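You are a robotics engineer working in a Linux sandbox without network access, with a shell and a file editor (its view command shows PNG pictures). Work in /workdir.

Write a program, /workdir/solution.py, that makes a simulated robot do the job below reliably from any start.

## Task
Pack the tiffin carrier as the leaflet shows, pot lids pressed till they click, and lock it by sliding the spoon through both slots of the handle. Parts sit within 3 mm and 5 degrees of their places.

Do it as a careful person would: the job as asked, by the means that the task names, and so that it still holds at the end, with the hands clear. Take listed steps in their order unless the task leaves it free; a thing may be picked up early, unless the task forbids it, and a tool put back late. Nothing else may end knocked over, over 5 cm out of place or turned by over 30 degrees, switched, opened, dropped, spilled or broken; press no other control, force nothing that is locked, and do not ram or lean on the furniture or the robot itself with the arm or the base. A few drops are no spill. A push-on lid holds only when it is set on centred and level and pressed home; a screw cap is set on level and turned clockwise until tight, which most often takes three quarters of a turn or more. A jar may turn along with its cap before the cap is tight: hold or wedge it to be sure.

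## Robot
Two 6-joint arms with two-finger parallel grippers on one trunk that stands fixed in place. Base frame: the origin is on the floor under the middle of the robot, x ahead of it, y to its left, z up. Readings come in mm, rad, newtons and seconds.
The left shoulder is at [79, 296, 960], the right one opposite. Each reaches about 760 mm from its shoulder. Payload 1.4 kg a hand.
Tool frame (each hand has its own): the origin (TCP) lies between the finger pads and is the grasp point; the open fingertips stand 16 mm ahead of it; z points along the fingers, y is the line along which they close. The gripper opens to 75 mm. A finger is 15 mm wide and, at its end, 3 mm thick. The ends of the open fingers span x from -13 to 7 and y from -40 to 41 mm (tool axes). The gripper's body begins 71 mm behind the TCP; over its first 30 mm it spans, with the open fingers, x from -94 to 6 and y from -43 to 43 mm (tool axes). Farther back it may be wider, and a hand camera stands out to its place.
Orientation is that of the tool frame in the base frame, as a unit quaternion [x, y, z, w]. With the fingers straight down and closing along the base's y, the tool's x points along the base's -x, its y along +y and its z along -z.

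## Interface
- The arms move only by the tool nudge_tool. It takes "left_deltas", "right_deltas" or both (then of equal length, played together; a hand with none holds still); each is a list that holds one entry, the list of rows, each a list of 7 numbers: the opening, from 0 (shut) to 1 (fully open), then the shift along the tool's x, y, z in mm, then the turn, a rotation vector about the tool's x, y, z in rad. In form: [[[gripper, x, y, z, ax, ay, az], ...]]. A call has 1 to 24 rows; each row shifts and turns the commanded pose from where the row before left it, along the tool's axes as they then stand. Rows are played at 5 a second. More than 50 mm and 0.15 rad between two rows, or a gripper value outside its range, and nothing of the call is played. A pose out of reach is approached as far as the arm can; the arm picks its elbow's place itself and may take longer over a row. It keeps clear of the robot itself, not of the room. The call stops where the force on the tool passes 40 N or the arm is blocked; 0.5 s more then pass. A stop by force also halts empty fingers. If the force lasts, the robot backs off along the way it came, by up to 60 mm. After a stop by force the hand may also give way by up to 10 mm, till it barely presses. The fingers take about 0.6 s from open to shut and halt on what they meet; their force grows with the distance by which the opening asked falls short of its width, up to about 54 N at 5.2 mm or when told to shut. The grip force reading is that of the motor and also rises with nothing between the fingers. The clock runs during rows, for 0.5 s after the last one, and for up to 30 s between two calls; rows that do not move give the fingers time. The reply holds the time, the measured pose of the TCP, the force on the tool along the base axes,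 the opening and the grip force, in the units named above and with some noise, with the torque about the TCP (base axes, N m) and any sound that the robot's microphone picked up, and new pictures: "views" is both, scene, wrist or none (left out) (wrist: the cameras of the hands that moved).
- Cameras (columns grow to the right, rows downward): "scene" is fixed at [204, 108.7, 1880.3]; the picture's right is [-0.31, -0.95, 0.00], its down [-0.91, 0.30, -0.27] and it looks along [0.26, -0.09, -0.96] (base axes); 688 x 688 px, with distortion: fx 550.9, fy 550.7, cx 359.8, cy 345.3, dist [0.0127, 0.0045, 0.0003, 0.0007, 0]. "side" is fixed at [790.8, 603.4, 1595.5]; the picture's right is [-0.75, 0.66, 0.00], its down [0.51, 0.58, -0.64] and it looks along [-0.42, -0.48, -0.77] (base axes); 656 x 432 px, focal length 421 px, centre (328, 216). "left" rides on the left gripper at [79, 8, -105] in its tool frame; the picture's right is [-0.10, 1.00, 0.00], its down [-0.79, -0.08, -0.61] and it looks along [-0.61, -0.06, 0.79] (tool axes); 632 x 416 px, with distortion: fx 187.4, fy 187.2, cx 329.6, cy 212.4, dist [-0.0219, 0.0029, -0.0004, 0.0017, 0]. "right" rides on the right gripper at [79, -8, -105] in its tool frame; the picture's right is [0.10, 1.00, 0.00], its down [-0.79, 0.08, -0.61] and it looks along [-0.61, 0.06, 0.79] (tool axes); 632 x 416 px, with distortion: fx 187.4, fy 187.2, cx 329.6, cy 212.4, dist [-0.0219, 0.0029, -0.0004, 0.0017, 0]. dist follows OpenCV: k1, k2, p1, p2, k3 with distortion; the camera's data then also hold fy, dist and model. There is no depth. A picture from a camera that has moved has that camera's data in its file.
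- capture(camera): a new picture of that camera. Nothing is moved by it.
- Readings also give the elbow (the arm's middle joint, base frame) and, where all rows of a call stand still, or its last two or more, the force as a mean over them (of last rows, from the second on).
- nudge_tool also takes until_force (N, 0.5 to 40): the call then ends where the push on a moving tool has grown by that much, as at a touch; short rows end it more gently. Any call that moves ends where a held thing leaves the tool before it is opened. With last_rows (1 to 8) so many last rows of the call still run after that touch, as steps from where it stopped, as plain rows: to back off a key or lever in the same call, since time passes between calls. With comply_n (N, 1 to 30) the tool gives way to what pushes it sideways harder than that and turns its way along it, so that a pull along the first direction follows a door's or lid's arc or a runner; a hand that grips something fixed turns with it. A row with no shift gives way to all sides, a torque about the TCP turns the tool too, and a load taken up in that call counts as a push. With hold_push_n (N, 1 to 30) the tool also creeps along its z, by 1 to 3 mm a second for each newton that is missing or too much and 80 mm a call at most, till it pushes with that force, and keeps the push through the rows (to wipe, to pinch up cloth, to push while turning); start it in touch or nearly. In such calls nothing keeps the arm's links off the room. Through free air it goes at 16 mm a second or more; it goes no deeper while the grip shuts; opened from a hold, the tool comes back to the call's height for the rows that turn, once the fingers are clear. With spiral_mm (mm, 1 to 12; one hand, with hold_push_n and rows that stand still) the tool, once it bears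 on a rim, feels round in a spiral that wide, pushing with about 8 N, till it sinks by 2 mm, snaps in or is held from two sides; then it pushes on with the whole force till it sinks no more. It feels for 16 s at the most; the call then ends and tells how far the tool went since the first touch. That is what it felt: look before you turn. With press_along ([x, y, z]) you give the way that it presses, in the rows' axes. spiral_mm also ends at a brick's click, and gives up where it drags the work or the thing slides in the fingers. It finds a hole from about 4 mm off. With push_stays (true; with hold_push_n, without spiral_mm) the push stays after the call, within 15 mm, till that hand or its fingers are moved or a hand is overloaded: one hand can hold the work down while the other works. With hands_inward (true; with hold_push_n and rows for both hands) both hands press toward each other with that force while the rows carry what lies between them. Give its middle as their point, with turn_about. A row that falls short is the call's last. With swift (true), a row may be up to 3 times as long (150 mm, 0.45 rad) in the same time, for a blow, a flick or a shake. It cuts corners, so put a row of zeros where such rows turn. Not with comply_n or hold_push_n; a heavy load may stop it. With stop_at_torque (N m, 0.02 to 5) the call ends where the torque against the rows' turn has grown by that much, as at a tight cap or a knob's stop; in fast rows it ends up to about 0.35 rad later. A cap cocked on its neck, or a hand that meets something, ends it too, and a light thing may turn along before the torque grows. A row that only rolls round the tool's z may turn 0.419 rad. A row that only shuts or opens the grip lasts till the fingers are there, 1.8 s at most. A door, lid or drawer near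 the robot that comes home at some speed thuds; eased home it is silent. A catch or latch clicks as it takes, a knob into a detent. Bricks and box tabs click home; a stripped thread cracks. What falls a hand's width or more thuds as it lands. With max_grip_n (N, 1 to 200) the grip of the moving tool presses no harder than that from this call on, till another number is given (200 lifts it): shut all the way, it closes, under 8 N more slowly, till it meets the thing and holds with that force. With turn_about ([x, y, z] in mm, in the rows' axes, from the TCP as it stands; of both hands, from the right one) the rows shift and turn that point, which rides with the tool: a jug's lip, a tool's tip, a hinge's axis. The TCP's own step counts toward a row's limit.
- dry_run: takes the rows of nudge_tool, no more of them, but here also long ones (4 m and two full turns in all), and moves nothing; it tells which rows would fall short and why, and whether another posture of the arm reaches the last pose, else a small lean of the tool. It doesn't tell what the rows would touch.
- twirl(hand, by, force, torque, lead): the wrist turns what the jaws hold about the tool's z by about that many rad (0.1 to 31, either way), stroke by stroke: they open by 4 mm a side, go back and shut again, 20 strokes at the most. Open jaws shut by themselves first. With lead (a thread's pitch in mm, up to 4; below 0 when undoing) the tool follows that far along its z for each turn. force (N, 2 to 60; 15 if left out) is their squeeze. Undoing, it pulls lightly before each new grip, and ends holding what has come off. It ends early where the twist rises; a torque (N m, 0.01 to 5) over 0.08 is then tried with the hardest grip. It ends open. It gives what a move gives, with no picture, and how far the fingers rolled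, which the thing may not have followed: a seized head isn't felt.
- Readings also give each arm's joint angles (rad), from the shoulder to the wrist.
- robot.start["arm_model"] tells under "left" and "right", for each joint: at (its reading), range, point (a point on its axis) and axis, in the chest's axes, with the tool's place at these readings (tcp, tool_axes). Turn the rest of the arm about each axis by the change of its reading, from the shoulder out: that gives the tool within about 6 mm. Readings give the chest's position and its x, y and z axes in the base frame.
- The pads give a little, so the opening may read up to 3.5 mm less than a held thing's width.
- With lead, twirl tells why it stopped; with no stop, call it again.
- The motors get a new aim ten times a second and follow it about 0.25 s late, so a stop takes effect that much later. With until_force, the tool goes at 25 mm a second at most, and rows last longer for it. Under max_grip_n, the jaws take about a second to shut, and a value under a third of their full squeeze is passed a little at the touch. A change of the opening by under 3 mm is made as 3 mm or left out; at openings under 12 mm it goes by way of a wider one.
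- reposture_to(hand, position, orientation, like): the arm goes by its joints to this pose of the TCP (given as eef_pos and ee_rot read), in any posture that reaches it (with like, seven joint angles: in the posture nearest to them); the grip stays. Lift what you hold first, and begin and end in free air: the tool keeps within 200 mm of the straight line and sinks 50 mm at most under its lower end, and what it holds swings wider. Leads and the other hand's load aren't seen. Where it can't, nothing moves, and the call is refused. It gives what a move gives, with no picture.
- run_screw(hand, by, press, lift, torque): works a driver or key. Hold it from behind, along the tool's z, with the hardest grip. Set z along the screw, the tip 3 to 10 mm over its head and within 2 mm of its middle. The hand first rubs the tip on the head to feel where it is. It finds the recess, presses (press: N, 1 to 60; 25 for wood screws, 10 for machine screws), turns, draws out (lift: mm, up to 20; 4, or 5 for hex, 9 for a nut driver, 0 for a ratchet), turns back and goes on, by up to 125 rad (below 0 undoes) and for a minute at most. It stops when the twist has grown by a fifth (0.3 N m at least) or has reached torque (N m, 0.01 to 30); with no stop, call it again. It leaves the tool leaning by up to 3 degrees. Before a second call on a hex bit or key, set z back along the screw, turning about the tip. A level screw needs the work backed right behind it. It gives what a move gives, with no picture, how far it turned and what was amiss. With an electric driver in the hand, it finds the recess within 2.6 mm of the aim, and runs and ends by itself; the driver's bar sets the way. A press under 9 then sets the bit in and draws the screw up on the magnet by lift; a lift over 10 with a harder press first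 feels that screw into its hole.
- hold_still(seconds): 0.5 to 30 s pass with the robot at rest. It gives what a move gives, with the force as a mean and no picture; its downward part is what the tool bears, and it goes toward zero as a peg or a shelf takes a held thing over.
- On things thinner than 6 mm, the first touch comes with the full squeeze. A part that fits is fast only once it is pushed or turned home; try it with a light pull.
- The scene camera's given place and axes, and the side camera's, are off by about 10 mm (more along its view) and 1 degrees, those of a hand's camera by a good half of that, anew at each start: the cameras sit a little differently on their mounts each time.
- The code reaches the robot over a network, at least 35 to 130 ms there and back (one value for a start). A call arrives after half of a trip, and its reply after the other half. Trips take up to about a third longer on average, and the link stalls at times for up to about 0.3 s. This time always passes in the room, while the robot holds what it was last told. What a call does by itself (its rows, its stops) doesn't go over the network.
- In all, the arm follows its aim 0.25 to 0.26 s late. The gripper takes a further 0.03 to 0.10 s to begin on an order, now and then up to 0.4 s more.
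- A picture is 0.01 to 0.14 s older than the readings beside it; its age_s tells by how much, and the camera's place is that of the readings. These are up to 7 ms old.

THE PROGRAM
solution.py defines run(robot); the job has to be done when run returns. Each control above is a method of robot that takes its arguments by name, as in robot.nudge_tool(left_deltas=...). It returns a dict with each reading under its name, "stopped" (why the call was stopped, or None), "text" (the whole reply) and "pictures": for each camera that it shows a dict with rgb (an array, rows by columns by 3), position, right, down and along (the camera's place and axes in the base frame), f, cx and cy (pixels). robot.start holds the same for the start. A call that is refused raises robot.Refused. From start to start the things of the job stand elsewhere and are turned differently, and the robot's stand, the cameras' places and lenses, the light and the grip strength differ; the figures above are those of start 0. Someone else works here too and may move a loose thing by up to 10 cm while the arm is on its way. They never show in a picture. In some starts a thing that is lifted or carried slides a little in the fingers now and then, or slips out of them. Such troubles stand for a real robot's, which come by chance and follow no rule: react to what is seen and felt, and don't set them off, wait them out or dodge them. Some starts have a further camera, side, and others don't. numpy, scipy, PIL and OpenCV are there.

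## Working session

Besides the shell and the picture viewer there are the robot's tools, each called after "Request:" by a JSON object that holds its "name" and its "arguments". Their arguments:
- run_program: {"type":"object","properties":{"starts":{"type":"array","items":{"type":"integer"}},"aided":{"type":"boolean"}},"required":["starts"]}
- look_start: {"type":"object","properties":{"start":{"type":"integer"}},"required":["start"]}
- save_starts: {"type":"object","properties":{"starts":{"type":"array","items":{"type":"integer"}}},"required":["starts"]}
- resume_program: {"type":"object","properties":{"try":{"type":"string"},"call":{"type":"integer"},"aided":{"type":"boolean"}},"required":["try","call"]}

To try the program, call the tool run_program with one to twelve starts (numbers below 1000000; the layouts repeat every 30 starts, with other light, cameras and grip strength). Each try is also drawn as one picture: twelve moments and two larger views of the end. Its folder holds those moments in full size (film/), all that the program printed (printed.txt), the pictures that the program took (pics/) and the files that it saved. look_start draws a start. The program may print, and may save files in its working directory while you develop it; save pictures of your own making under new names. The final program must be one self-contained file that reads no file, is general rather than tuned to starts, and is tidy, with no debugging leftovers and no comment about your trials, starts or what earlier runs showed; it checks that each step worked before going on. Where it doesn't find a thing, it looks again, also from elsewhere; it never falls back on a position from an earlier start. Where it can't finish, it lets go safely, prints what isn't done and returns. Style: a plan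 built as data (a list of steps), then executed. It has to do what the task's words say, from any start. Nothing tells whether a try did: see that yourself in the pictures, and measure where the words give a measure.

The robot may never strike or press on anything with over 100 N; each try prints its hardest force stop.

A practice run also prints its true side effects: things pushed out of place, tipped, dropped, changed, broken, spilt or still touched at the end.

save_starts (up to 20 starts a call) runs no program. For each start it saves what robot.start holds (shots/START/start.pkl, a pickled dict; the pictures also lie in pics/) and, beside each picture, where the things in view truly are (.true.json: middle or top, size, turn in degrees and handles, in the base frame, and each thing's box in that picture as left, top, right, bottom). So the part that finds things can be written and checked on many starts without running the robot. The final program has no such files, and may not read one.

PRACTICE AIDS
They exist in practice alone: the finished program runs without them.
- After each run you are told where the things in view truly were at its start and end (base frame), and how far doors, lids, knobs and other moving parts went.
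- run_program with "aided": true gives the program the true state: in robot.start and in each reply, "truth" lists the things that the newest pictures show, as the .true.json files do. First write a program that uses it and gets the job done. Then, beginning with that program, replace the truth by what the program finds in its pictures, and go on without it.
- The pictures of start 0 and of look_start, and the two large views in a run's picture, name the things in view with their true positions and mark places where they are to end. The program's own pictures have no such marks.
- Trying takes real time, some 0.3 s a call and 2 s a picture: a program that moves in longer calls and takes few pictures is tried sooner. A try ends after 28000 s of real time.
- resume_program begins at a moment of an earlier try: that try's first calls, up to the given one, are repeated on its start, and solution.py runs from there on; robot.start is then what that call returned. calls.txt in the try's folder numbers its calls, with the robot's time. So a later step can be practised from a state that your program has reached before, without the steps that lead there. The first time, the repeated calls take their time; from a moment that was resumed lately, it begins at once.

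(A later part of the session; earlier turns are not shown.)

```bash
            shape.path(carry(side, np.r_[half, half[::-1] * [-1, 1, 1]]))
            shape.rectangle(side @ shift(0, y, 183) @ ALONG_Y, 7, 3.5)
        shape.box((-13, STRAP_INSIDE, 0), (13, STRAP_OUTSIDE, 200), side)
        shape.box((-9, STRAP_INSIDE, 200), (9, STRAP_OUTSIDE, STRAP_TOP), side)
    shape.paint("steel", np.r_[ring(8, FRAME_FLOOR), ring(45, FRAME_FLOOR)])
    return shape


def tin_shape(colour):
    shape = Shape()
    for radius, z in (TIN_RADIUS, TIN_HEIGHT), (TIN_BORE, TIN_HEIGHT), (TIN_RADIUS, 33.5), (TIN_RADIUS, 12):
        shape.circle(shift(z=z), radius)
    shape.rod((0, 0, 12), (0, 0, 54), TIN_RADIUS)
    shape.tube(TIN_BORE, TIN_RADIUS, 6, TIN_HEIGHT)
    shape.tube(0, 61, 0, TIN_FLOOR)
    shape.tube(58, 62, TIN_FLOOR, 7)
    for side in HALF_TURNS:
        for x, y, z in (17.5, 76, 50), (15, 73.2, 50), (17.5, 76, 42):
            shape.path(carry(side, [(-x, 65, z), (-x, y, z), (x, y, z), (x, 65, z)]), spacing=1.8)
        shape.box((-17.5, 73.2, 42), (17.5, 76, 50), side)
        shape.box((-17.5, 65, 42), (-15, 76, 50), side)
        shape.box((15, 65, 42), (17.5, 76, 50), side)
    if colour == "red":
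        for seat in SEATS:
            shape.circle(seat @ shift(z=2), 22.2)
    if colour == "yellow":
        for x in -51, -17, 17, 51:
            shape.box((x - 1.2, -28, TIN_FLOOR), (x + 1.2, 28, 10))
    shape.paint(colour, ring(TIN_RADIUS, 23, 24))
    return shape


def pot_shape():
    shape = Shape()
    shape.circle(shift(z=35), 20)
    shape.circle(shift(z=35), 18.2)
    shape.rod((0, 0, 3), (0, 0, 34), 20)
    shape.tube(18.2, 20, 0, 35)
    shape.tube(0, 18.2, 0, 29.4)
    shape.paint("chutney", ring(9, 29.5))
    return shape


def pot_lid_shape():
    shape = Shape()
    shape.circle(shift(z=11), 22.7)
    shape.circle(shift(z=0.3), 22.7)
    shape.tube(0, 22.7, 0, 11)
    shape.paint("blue", ring(13, 11))
    return shape


def divider_shape():
    shape = Shape()
    for angle in 45, -45:
        blade = turn(Z, angle)
        shape.rectangle(blade @ shift(z=36), 60, 1.3)
        shape.box((-60, -1.3, 0), (60, 1.3, 36), blade)
        for x in -60, 60:
            shape.path(carry(blade, [(x, 0, 1), (x, 0, 35)]))
    return shape


def laddoo_shape(colour):
    shape = Shape()
    shape.globes.append((np.array([0, 0, 17.7]), np.array([19, 19, 17.7])))
    shape.tube(0, 0.7, 17.7, 17.7, padding=18)
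    shape.paint(colour, ring(10, 32.5))
    return shape


def roll_shape():
    shape = Shape()
    shape.rod((0, -32, 10.3), (0, 32, 10.3), 10.5)
    for y in -35.5, 35.5:
        shape.circle(shift(0, y, 10.3) @ ALONG_Y, 9.5)
    shape.tube(0, 9.5, -35, 35, shift(z=10.3) @ ALONG_Y, padding=1)
    shape.paint("white", [(0, y, 20.8) for y in range(-28, 29, 7)])
    return shape


def lid_shape():
    shape = Shape()
    shape.circle(shift(z=8), TIN_RADIUS)
    shape.circle(shift(z=24), 14.2)
    shape.tube(0, TIN_RADIUS, 5.5, 8)
    shape.tube(0, 61, 0, 5.5)
    shape.tube(0, 14.2, 8, 24)
    shape.paint("black", ring(8, 24))
    return shape


def handle_shape():
    shape = Shape()
    shape.rod((0, -37, 70.3), (0, 37, 70.3), 8.5)
    shape.tube(0, 8.5, -38, 38, shift(z=70.3) @ ALONG_Y)
    for side in HALF_TURNS:
        shape.circle(side @ shift(0, 38, 70.3) @ ALONG_Y, 8.5)
        shape.rectangle(side @ shift(0, 68.8, 43), 17.5, 6.2)
        shape.rectangle(side @ shift(0, 75, 13.5) @ ALONG_Y, 8.5, 4.5)
        for x, y in product((-17.5, 17.5), (62.6, 75)):
            shape.path(carry(side, [(x, y, 1), (x, y, 42)]))
        shape.box((-17.5, 62.6, 0), (17.5, 75, 43), side)
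        shape.box((-2.5, 38, 68), (2.5, 66, 73), side)
        shape.box((-2.5, 64, 43), (2.5, 71, 70), side)
    shape.paint("black", [(0, y, 78.8) for y in range(-32, 33, 8)])
    return shape


def spoon_shape():
    """Its origin lies under the middle of the shank, with the bowl toward -y."""
    shape = Shape()
    half = np.array([[5.1, -61, 2.5], [5.1, 101, 2.5], [0.5, 113, 2.5]])
    shape.path(np.r_[half, half[::-1] * [-1, 1, 1]])
    shape.circle(shift(0, -88, 4), 25, stretch=17 / 25)
    shape.box((-5.1, -64, 0), (5.1, 104, 2.5))
    shape.box((-2, 104, 0), (2, 113, 2.5))
    for y in -80, -96:
        shape.tube(0, 16, -4, 3.5, shift(y=y))
    shape.paint("steel", [(0, y, 3.6) for y in range(-100, 100, 8)])
    return shape


def leaflet_shape():
    shape = Shape()
    sheet = shift(z=5) @ turn(Y, -60) @ shift(150.5)
    shape.rectangle(sheet, 150.5, 210.5, spacing=7)
    shape.box((-150.5, -210.5, -3), (150.5, 210.5, 0), sheet)
    shape.paint("white", carry(sheet, list(product((-147, -140), range(-200, 201, 50), [0]))))
    return shape


# ---------------------------------------------------------------- the gripper, in its tool frame

# Cuts through a finger: z, x of its back edge, its thickness. Its front edge is straight.
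FINGER = np.array([[16, -3, 2.8], [14, -5, 3.1], [8, -11.7, 4.2], [0, -19.8, 5.5], [-10, -28.1, 7.2],
                   [-22, -38, 12], [-34, -51, 17], [-44, -68, 21], [-52, -94, 24.1], [-63, -94, 24.1]])
FINGER_FRONT = 7.0
PALM = np.array(list(product((-94, 8), (-46, 46), (-62, -88))), float)
MOTOR = np.array(list(product((-70, -15), (-29, 29), (-88, -130))), float)
CAMERA_BALLS = np.array([(x, 0, -120, 7) for x in range(-10, 81, 10)] + [(90, 0, -113, 27)], float)


def finger_cuts(gap):
    """The corners of the cuts through both fingers, as (finger, cut, corner, xyz)."""
    cuts = np.array([list(product((back, FINGER_FRONT), (gap / 2, gap / 2 + thickness), [z]))
                     for z, back, thickness in FINGER])
    return np.array([cuts, cuts * [1, -1, 1]])


def gripper_balls(gap):
    """Points with radii that cover the fingers, the palm, the motor and the camera."""
    balls = []
    for z in np.r_[16:-28:-4, -28:-64:-7]:
        back, thickness = (np.interp(-z, -FINGER[:, 0], FINGER[:, column]) for column in (1, 2))
        radius = thickness / 2
        for x in np.linspace(back + 0.7 * radius, FINGER_FRONT - 0.7 * radius, int(-back / (2 + radius)) + 3):
            balls += [(x, side * (gap / 2 + radius), z, radius) for side in (-1, 1)]
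    width = max(46, gap / 2 + 24) - 11
    balls += list(product(np.linspace(-83, -3, 7), np.linspace(-width, width, 6), [-75], [14]))
    balls += [(-84, 0, -96, 16)] + [(-44, 0, z, 30) for z in range(-100, -201, -20)]
    return np.r_[np.array(balls, float), CAMERA_BALLS]


def gripper_shape(gap, side):
    """The edges of the fingers that their own camera sees. The two grippers mirror each other."""
    shape = Shape()
    front = np.c_[np.full(8, 6.9), FINGER[1:9, 2], FINGER[1:9, 0]]
    back = np.c_[FINGER[1:6, 1], (10.4 - FINGER[1:6, 0]) / 22.5, FINGER[1:6, 0]]
    edges = [(sign, edge) for sign in (1, -1) for edge in [front] + [back] * (gap > 40)]
    edges.append((1, np.array([[7.5, 5, -60.9], [7.5, 20, -60.9]])))
    if gap > 60:
        edges += [(1, np.array([[3, 24.15, -61.1], [-14, 24.15, -61.1]])),
                  (-1, np.array([[7.8, -8, -62.9], [7.8, -33, -62.9]])),
                  (-1, np.array([[4.6, -35.1, -64], [4.6, -35.1, -69]]))]
    for sign, edge in edges:
        shape.path((edge + [0, gap / 2, 0]) * [1, -sign * side, 1], spacing=2)
    return shape


EOF
cat > src/s3_pictures.py <<'EOF'
# ---------------------------------------------------------------- pictures

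# Ranges of log(red / green), log(green / blue) and log(brightness / the picture's median).
COLOURS = {
    "blue": ((-2.0, -0.12), (-2.0, -0.2), (-1.5, 2.0)),
    "green": ((-2.0, -0.02), (0.25, 3.0), (-2.0, 2.0)),
    "red": ((0.65, 3.0), (-0.3, 1.0), (-1.5, 2.0)),
    "yellow": ((0.0, 0.5), (1.0, 4.0), (-1.5, 2.0)),
    "chutney": ((0.55, 2.0), (0.1, 1.2), (-1.0, 2.0)),
    "orange": ((0.25, 0.8), (0.75, 3.0), (-0.3, 2.0)),
    "white": ((-0.12, 0.2), (-0.12, 0.28), (0.1, 2.0)),
    "steel": ((-0.12, 0.2), (-0.12, 0.28), (-0.6, 2.0)),
    "black": ((-0.2, 0.3), (-0.25, 0.35), (-4.0, -0.25)),
}
DIRECTIONS = 8


def blurred(image, sigma):
    return cv2.GaussianBlur(image, (0, 0), sigma)


def direction_of(normals):
    return np.round(np.arctan2(normals[..., 1], normals[..., 0]) * DIRECTIONS / np.pi).astype(int) % DIRECTIONS


def edge_maps(tone):
    """For each direction of the normal, a map of how clearly an edge runs through each pixel."""
    dx, dy = (cv2.Sobel(tone, cv2.CV_32F, *order, scale=1 / 8) for order in ((1, 0), (0, 1)))
    xx, yy, xy = (np.einsum("ijc,ijc->ij", a, b) for a, b in ((dx, dx), (dy, dy), (dx, dy)))
    power = np.hypot(xx - yy, 2 * xy)
    angle = 0.5 * np.arctan2(2 * xy, xx - yy)
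    rows, columns = np.indices(power.shape, np.float32)
    clear = power / (power + 25)
    for step in -1, 1:
        clear *= power >= cv2.remap(power, columns + step * np.cos(angle), rows + step * np.sin(angle), cv2.INTER_LINEAR)
    return np.array([clear * np.maximum(2.5 * np.cos(2 * (angle - k * np.pi / DIRECTIONS)) - 1.5, 0)
                     for k in range(DIRECTIONS)], np.float32)


def spread_out(maps, sigma):
    """Edge maps that reach about sigma pixels, and in which mere clutter counts for nothing."""
    return np.array([(blurred(m, sigma) - blurred(m, 3 * sigma)) * 3.7 * sigma for m in maps])


class Picture:
    """One camera's picture with its lens. `pose` is where the camera is taken to be."""

    def __init__(self, data):
        rgb = np.asarray(data["rgb"])[..., :3].astype(np.float32)
        self.height, self.width = rgb.shape[:2]
        self.focal = np.array([data["f"], data.get("fy", data["f"])], float)
        self.centre = np.array([data["cx"], data["cy"]], float) - 0.5
        self.dist = np.array(data.get("dist", np.zeros(5)), float)
        u, _, v = np.linalg.svd(np.array([data["right"], data["down"], data["along"]], float).T)
        self.pose = pose(data["position"], u @ v)
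        self.tone = blurred(np.sqrt((rgb + 12) * 160), 0.6)
        red, green, blue = np.moveaxis(np.log(blurred(rgb, 0.7) + 6), 2, 0)
        bright = np.maximum(red, np.maximum(green, blue))
        self.hues = np.dstack([red - green, green - blue, bright - np.median(bright)])
        self.free = np.ones(rgb.shape[:2], np.float32)
        self.maps = {}

    def project(self, points):
        """Pixels of points in the world."""
        local = (points - self.pose[:3, 3]) @ self.pose[:3, :3]
        depth = np.maximum(local[..., 2], 1e-3)
        x, y = local[..., 0] / depth, local[..., 1] / depth
        k1, k2, p1, p2, k3 = self.dist
        r = np.minimum(x * x + y * y, 6.0)
        scale = 1 + r * (k1 + r * (k2 + r * k3))
        return np.stack([x * scale + 2 * p1 * x * y + p2 * (r + 2 * x * x),
                         y * scale + 2 * p2 * x * y + p1 * (r + 2 * y * y)], -1) * self.focal + self.centre

    def flow(self, points):
        """How the pixels of points move under a small twist of the points, as (point, 2, 6)."""
        pixels = self.project(points)
        slopes = np.stack([(self.project(points + 0.01 * axis) - pixels) * 100 for axis in (X, Y, Z)], -1)
        return np.concatenate([slopes, np.cross(points[:, None], slopes)], -1)

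    def sample(self, image, pixels):
        flat = np.clip(pixels.reshape(-1, 2), -99, 9999).astype(np.float32)
        padded = np.resize(flat, (len(flat) // 256 + 1, 256, 2))
        values = cv2.remap(image, padded, None, cv2.INTER_LINEAR, borderMode=cv2.BORDER_REPLICATE)
        return values.reshape((-1,) + image.shape[2:])[:len(flat)].reshape(pixels.shape[:-1] + image.shape[2:])

    def block_out(self, hulls):
        """Marks the picture's border and what convex bodies cover as showing nothing else."""
        covered = np.pad(np.zeros((self.height - 2, self.width - 2), np.uint8), 1, constant_values=1)
        for corners in hulls:
            cv2.fillConvexPoly(covered, cv2.convexHull(np.round(self.project(corners)).astype(np.int32)), 1)
        self.free = 1 - cv2.dilate(covered, np.ones((5, 5))).astype(np.float32)

    def shows(self, points):
        return self.sample(self.free, self.project(points)) > 0.5

    def likeness(self, colour, pixels):
        """How well the picture has that colour at the pixels, from 0 to 1."""
        low, high = np.array(COLOURS[colour], np.float32).T
        hues = self.sample(self.hues, pixels)
        return np.clip(0.5 + np.minimum(hues - low, high - hues).min(-1) / 0.16, 0, 1)

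    def edge_score(self, pixels, normals, sigma):
        """How near the pixels lie to edges that have these normals."""
        if sigma not in self.maps:
            if None not in self.maps:
                self.maps[None] = edge_maps(self.tone)
            self.maps[sigma] = spread_out(self.maps[None], sigma)
        columns = np.clip(np.round(pixels[..., 0]).astype(int), 0, self.width - 1)
        rows = np.clip(np.round(pixels[..., 1]).astype(int), 0, self.height - 1)
        return self.maps[sigma][direction_of(normals), rows, columns]

    def edges_across(self, pixels, normals, reach):
        """Offsets of the edges that cross each normal within reach, and how clear each is (0 to 1)."""
        steps = np.arange(-reach - 1.0, reach + 1.01, 0.5)
        along = normals[:, ::-1] * [1, -1]
        grid = (pixels[:, None, None] + steps[None, :, None, None] * normals[:, None, None]
                + np.array([-1.7, 0, 1.7])[None, None, :, None] * along[:, None, None])
        tone = self.sample(self.tone, grid)
        slope = tone[:, 2:] - tone[:, :-2]
        size = np.linalg.norm(slope[:, :, 0] + slope[:, :, 1] + slope[:, :, 2], axis=-1) / 3
        clear = np.maximum(size - 0.4 * np.linalg.norm(slope[:, :, 0] - slope[:, :, 2], axis=-1), 0)[:, 1:-1]
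        before, at, after = size[:, :-2], size[:, 1:-1], size[:, 2:]
        peak = (at > before) & (at >= after)
        offsets = steps[2:-2] + peak * 0.25 * (after - before) / np.maximum(2 * at - before - after, 1e-6)
        return offsets, peak * clear ** 2 / (clear ** 2 + 25) * (0.5 + 0.5 * clear / (clear + 15))


EOF
cat > src/s4_arms.py <<'EOF'
# ---------------------------------------------------------------- the arms' kinematics

class Linkage:
    """Closed-form kinematics of an arm: a turning base, three links in one plane and a two-axis wrist."""

    def __init__(self, model, chest):
        joints = np.linalg.norm(model["axis"], axis=1) > 0.5
        points, axes = np.array(model["point"])[joints] + chest, unit(np.array(model["axis"])[joints])
        tool = pose(np.array(model["tcp"]) + chest, Rotation.from_matrix(np.array(model["tool_axes"]).T).as_matrix())
        centre = points[5] + axes[5] * ((points[4] - points[5]) @ axes[5])
        self.wrist = carry(inverse(tool), centre)
        self.base = np.r_[points[0, :2], points[1, 2]]
        self.lengths = np.linalg.norm(np.diff([self.base, *points[1:4], centre], axis=0), axis=1)
        angles, _, own_axes = self.posture(tool)
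        signs = np.sign(dot(axes, own_axes))
        travel = (np.array(model["range"]) - np.array(model["at"])[:, None])[joints]
        self.limits = np.sort(angles[:, None] + signs[:, None] * travel, axis=1)

    def posture(self, tool):
        """Angles, points and axes of the six joints for a pose of the tool, or for a stack of poses."""
        offset, upper, fore, last = self.lengths
        centre, x, z = carry(tool, self.wrist), tool[..., :3, 0], tool[..., :3, 2]
        out = unit((centre - self.base) * [1, 1, 0])
        side = np.cross(Z, out)
        link = unit(z - side * dot(z, side)[..., None])
        bend_axis = np.cross(link, side)
        shoulder, wrist = self.base + offset * out, centre - last * link
        reach, rise = dot(wrist - shoulder, out), (wrist - shoulder)[..., 2]
        span = np.hypot(reach, rise)
        first = np.arctan2(rise, reach) + np.arccos(np.clip((upper ** 2 + span ** 2 - fore ** 2) / (2 * upper * span), -1, 1))
        second = np.arctan2(rise - upper * np.sin(first), reach - upper * np.cos(first))
        third = np.arctan2(dot(link, out), -link[..., 2]) - np.pi / 2
        elbow = shoulder + upper * (np.cos(first)[..., None] * out + np.sin(first)[..., None] * Z)
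        angles = [np.arctan2(out[..., 1], out[..., 0]), -first, first - second, second - third,
                  np.arcsin(np.clip(dot(z, side), -1, 1)), np.arctan2(dot(np.cross(x, bend_axis), z), -dot(x, bend_axis))]
        return (np.stack(angles, -1), np.stack([self.base + 0 * out, shoulder, elbow, wrist, centre, centre], -2),
                np.stack([Z + 0 * out, side, side, side, bend_axis, z], -2))

    def room(self, tool):
        """How many degrees a pose leaves to the nearest limit; negative where it can't be reached."""
        angles, points, _ = self.posture(tool)
        spare = np.degrees(np.minimum(angles - self.limits[:, 0], self.limits[:, 1] - angles))
        span = np.linalg.norm(points[..., 3, :] - points[..., 1, :], axis=-1)
        stretch = (self.lengths[1] + self.lengths[2] - span - 4) / 2
        fold = (np.linalg.norm((points[..., 3, :] - self.base)[..., :2], axis=-1) - 130) / 2
        return np.minimum(np.minimum(spare[..., [0, 1, 3, 5]].min(-1), spare[..., 4] - 12), np.minimum(stretch, fold))

    def balls(self, tools):
        """Points with radii that cover the wrist's motors and the forearm, for a stack of poses."""
        _, points, axes = self.posture(tools)
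        elbow, wrist, centre = points[:, 2], points[:, 3], points[:, 4]
        balls = [(centre + 40 * axes[:, 4], 38), (centre + 62 * axes[:, 4], 38), (wrist, 48)]
        balls += [(wrist + part * (elbow - wrist), 40) for part in (0.15, 0.3, 0.45, 0.6)]
        return np.stack([np.c_[place, np.full(len(place), radius)] for place, radius in balls], 1)

    # How far the arm may differ from its readings: base shift and tilt, joint zeros, sag, link lengths.
    ERROR_SIZES = np.r_[10, 5, 5, 0.003, 0.003, 0.012, 0.015, 0.02, 0.04, 0.03, 0.03, 0.012, 0.012, 0.04, 0.04, 2, 2]

    def error_modes(self, tool):
        """What each kind of error does to the wrist's centre, as small motions in the tool's axes."""
        _, points, axes = self.posture(tool)
        turns = np.c_[np.cross(axes, points[5] - points), axes]
        weight = carry(tool, self.wrist + 60 * Z)
        levers = dot(axes, np.cross(weight - points, -Z))[1:5, None] / 300
        modes = np.r_[np.eye(6)[:3], np.c_[np.cross([X, Y], points[5] - self.base), [X, Y]], turns,
                      turns[1:5] * levers, np.c_[unit(np.diff(points[1:4], axis=0)), np.zeros((2, 3))]]
        return np.r_[tool[:3, :3].T @ modes[:, :3].T, tool[:3, :3].T @ modes[:, 3:].T]


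EOF
cat > src/s5_belief.py <<'EOF'
# ---------------------------------------------------------------- where things truly are

def doubt(across, up, tilt, yaw):
    """Standard deviations of a pose, from mm and degrees."""
    return np.r_[across, across, up, np.radians([tilt, tilt, yaw])]


class Belief:
    """The joint uncertainty of all estimated poses (a Kalman filter's covariance)."""

    def __init__(self):
        self.covariance = np.zeros((0, 0))
        self.nodes = []

    def enter(self, node, sizes):
        start = len(self.covariance)
        self.covariance = np.pad(self.covariance, (0, len(sizes)))
        self.nodes.append(node)
        node.slot = slice(start, start + len(sizes))
        self.loosen(node, sizes)

    def loosen(self, node, sizes, keep=1.0):
        """Keeps that share of a node's error and adds a fresh one."""
        self.covariance[node.slot] *= keep
        self.covariance[:, node.slot] *= keep
        self.covariance[node.slot, node.slot] += np.diag(np.square(sizes))

    def correct(self, change):
        for node in self.nodes:
            node.correct(change[node.slot])

    def jacobian(self, node):
        """How a node twists in the world with each of the estimated numbers."""
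        result = np.zeros((6, len(self.covariance)))
        while node is not None:
            result[:, node.slot] = node.twists()
            node = node.parent
        return result


class Node:
    """A frame whose pose in its parent is estimated."""

    def __init__(self, belief, parent, local, sizes):
        self.parent, self.local = parent, local
        belief.enter(self, sizes)

    @property
    def pose(self):
        return self.local if self.parent is None else self.parent.pose @ self.local

    def twists(self):
        return adjoint(self.pose)

    def correct(self, change):
        self.local = self.local @ from_vector(change)

    def rides_on(self, other):
        return self is other or (self.parent is not None and self.parent.rides_on(other))


class Flange(Node):
    """Where an arm's tool stands, going by its reading and by the errors learned of that arm."""

    def __init__(self, belief, linkage, reading):
        self.linkage, self.errors = linkage, np.zeros(len(linkage.ERROR_SIZES))
        super().__init__(belief, None, reading, linkage.ERROR_SIZES)
        self.read(reading)

    def read(self, reading):
        self.reading, self.modes = reading, self.linkage.error_modes(reading)
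        self.correct(0)

    def offset(self, modes):
        centre = pose(self.linkage.wrist)
        return centre @ from_vector(modes @ self.errors) @ inverse(centre)

    def correct(self, change):
        self.errors = self.errors + change
        self.local = self.reading @ self.offset(self.modes)

    def twists(self):
        return adjoint(self.reading @ pose(self.linkage.wrist)) @ self.modes

    def reading_for(self, target):
        """The reading at which the tool truly stands at the target."""
        reading = target @ inverse(self.offset(self.modes))
        for _ in range(2):
            reading = target @ inverse(self.offset(self.linkage.error_modes(reading)))
        return reading


class Body(Node):
    """A node with a shape. After a look, `seen` is the length of its edges in view, `support` how well they fit."""

    def __init__(self, belief, parent, local, sizes, shape):
        super().__init__(belief, parent, local, sizes)
        self.shape, self.seen, self.support, self.colour = shape, 0.0, 0.0, None

    def solids(self):
        frame = self.pose
        return [solid.placed(frame) for solid in self.shape.solids]


class Sighting:
    """Brings the belief into line with the edges in one picture."""

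    EDGE_WEIGHT = 0.35
    LEAST_SUPPORT = 0.3

    def __init__(self, belief, picture, camera, bodies, fingers=None):
        self.belief, self.picture, self.camera = belief, picture, camera
        self.bodies, self.fingers = bodies + [fingers] * (fingers is not None), fingers
        self.change = np.zeros(len(belief.covariance))
        self.random = np.random.default_rng(0)
        self.edges = {}

    def apply(self, change):
        self.belief.correct(change)
        self.change += change
        self.picture.pose = self.camera.pose

    def pick_edges(self):
        """Keeps, of each body, the edge points that the camera can see."""
        self.picture.pose = self.camera.pose
        eye = self.picture.pose[:3, 3]
        solids = [solid for body in self.bodies for solid in body.solids()]
        outlines = [body.shape.outline(carry(inverse(body.pose), eye)) for body in self.bodies]
        owner = np.concatenate([np.full(len(points), k) for k, (points, _) in enumerate(outlines)])
        points = np.concatenate([carry(body.pose, points) for body, (points, _) in zip(self.bodies, outlines)])
        shown = self.picture.shows(points) | np.array([body is self.fingers for body in self.bodies])[owner]
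        shown[shown] = ~hidden_by(solids, eye, points[shown])
        self.edges = {body: (points[shown[owner == k]], spans[shown[owner == k]])
                      for k, (body, (points, spans)) in enumerate(zip(self.bodies, outlines))
                      if shown[owner == k].sum() >= 6}
        return solids

    def linearise(self, body):
        """Pixels, normals and weights of a body's edge points, their flow, and the twist that drives it."""
        points, spans = self.edges[body]
        frame = body.pose
        points = carry(frame, points)
        flow = self.picture.flow(points)
        tangents = np.einsum("nij,nj->ni", flow[..., :3], spans @ frame[:3, :3].T)
        weights = np.minimum(np.linalg.norm(tangents, axis=1) / 3, 1)
        twist = self.belief.jacobian(body) - self.belief.jacobian(self.camera)
        return self.picture.project(points), unit(tangents[:, ::-1] * [1, -1]), weights, flow, twist

    def search(self, bodies, covariance):
        """Tries many poses of the bodies within their doubt and moves to the best. Returns the doubt left."""
        parts = [self.linearise(body) for body in bodies if body in self.edges]
        if not parts:
            return covariance
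        pixels, normals, weights = (np.concatenate([part[k] for part in parts]) for k in range(3))
        slopes = np.concatenate([flow @ twist for *_, flow, twist in parts])
        chosen = np.searchsorted(np.cumsum(weights), np.linspace(0.01, 0.999, 300) * weights.sum())
        pixels, normals, slopes = pixels[chosen], normals[chosen], slopes[chosen]
        flat = slopes.reshape(2 * len(chosen), -1)
        values, vectors = np.linalg.eigh(covariance)
        root = vectors * np.sqrt(np.maximum(values, 0))
        _, sizes, ways = np.linalg.svd(flat @ root, full_matrices=False)
        modes, sizes = root @ ways[:6].T, sizes[:6] / np.sqrt(len(chosen)) + 1e-6
        if sizes[0] < 0.7:
            return covariance
        moves, best, width = (flat @ modes).T, np.zeros((1, 6)), np.full(6, 1.4)
        for sigma in [s for s in (8, 4, 2) if s < sizes[0]] + [1, 1]:
            tries = best[self.random.integers(len(best), size=1500)] + self.random.normal(size=(1500, 6)) * width
            tries[:len(best)], tries[-1] = best, 0
            scores = self.picture.edge_score(pixels + (tries @ moves).reshape(len(tries), -1, 2), normals, sigma)
            merit = scores.mean(1) - dot(tries, tries) * 0.15 / (weights.sum() + 10)
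            best, width = tries[np.argsort(-merit)[:20]], np.minimum(0.7, 0.5 * sigma / sizes)
        self.apply(modes @ best[0])
        return covariance - (modes * (sizes ** 2 / (sizes ** 2 + 0.1))) @ modes.T

    def refine(self, bodies, sigmas):
        """Draws the bodies' edges to the nearest ones in the picture. Returns the covariance after that."""
        prior = posterior = self.belief.covariance
        bodies = [body for body in bodies if body in self.edges]
        for sigma in sigmas if bodies else ():
            information, pull = np.zeros_like(prior), np.zeros(len(prior))
            for body in bodies:
                pixels, normals, weights, flow, twist = self.linearise(body)
                offsets, clear = self.picture.edges_across(pixels, normals, int(2.5 * sigma + 1))
                near = clear * np.exp(-0.5 * (offsets / sigma) ** 2)
                total = near.sum(1)
                trust = weights * np.minimum(total, 1) * total / (total + 0.15)
                body.seen, body.support = 3 * weights.sum(), trust.sum() / weights.sum()
                slopes = np.einsum("ni,nij->nj", normals, flow)
                trusted = slopes.T * trust * self.EDGE_WEIGHT
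                information += twist.T @ (trusted @ slopes) @ twist
                pull += twist.T @ (trusted @ (dot(near, offsets) / np.maximum(total, 1e-9)))
            posterior = np.linalg.solve(np.eye(len(prior)) + prior @ information, prior)
            self.apply(posterior @ (pull + information @ self.change) - self.change)
        return (posterior + posterior.T) / 2

    def judge_colours(self, solids):
        for body in self.bodies:
            spots = carry(body.pose, body.shape.spots)
            spots = spots[self.picture.shows(spots) & ~hidden_by(solids, self.picture.pose[:3, 3], spots)]
            enough = len(spots) >= 3
            body.colour = self.picture.likeness(body.shape.colour, self.picture.project(spots)).mean() if enough else None

    def run(self, groups):
        """Each group of bodies is first searched for as one. Bodies that don't fit are left as they were."""
        for body in self.bodies:
            body.seen = body.support = 0.0
        left = self.belief.covariance
        self.pick_edges()
        for group in groups:
            left = self.search(group, left)
        self.pick_edges()
        for body in sorted(self.edges, key=lambda body: -len(self.edges[body][0])):
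            left = self.search([body], left)
        self.refine(self.bodies, (1.3, 1.0))
        solids = self.pick_edges()
        self.refine(self.bodies, (0.9, 0.7, 0.7))
        self.judge_colours(solids)
        fitting = [body for body in self.edges if body.support > self.LEAST_SUPPORT]
        if fitting:
            self.belief.covariance = self.refine(fitting, (0.7, 0.7, 0.7))
        else:
            self.apply(-self.change.copy())


EOF
```

```text
(no output)
```

```bash
cd /workdir && ls && ls src runs && wc -l src/*
```

```text
a1.py
a2.py
cams.pkl
crop.py
dev.py
e1.py
e2.py
e3.py
e4.py
e5.py
e6.py
e7.py
explib.py
fit0.py
g1.pkl
g1.py
geo.py
kin.py
m1.py
m2.py
m3.py
mont.py
params.json
pics
runs
shots
solution.py
src
start0
t.py
v
runs:
003_start3
004_start0
005_start2
006_start2
007_start2
008_start0
008_start1
008_start13
008_start16
008_start18
008_start22
008_start25
008_start29
008_start3
008_start4
008_start5
008_start8
009_start2
010_start2

src:
s1_geometry.py
s2_parts.py
s3_pictures.py
s4_arms.py
s5_belief.py
  259 src/s1_geometry.py
  199 src/s2_parts.py
  127 src/s3_pictures.py
   69 src/s4_arms.py
  224 src/s5_belief.py
  878 total
```

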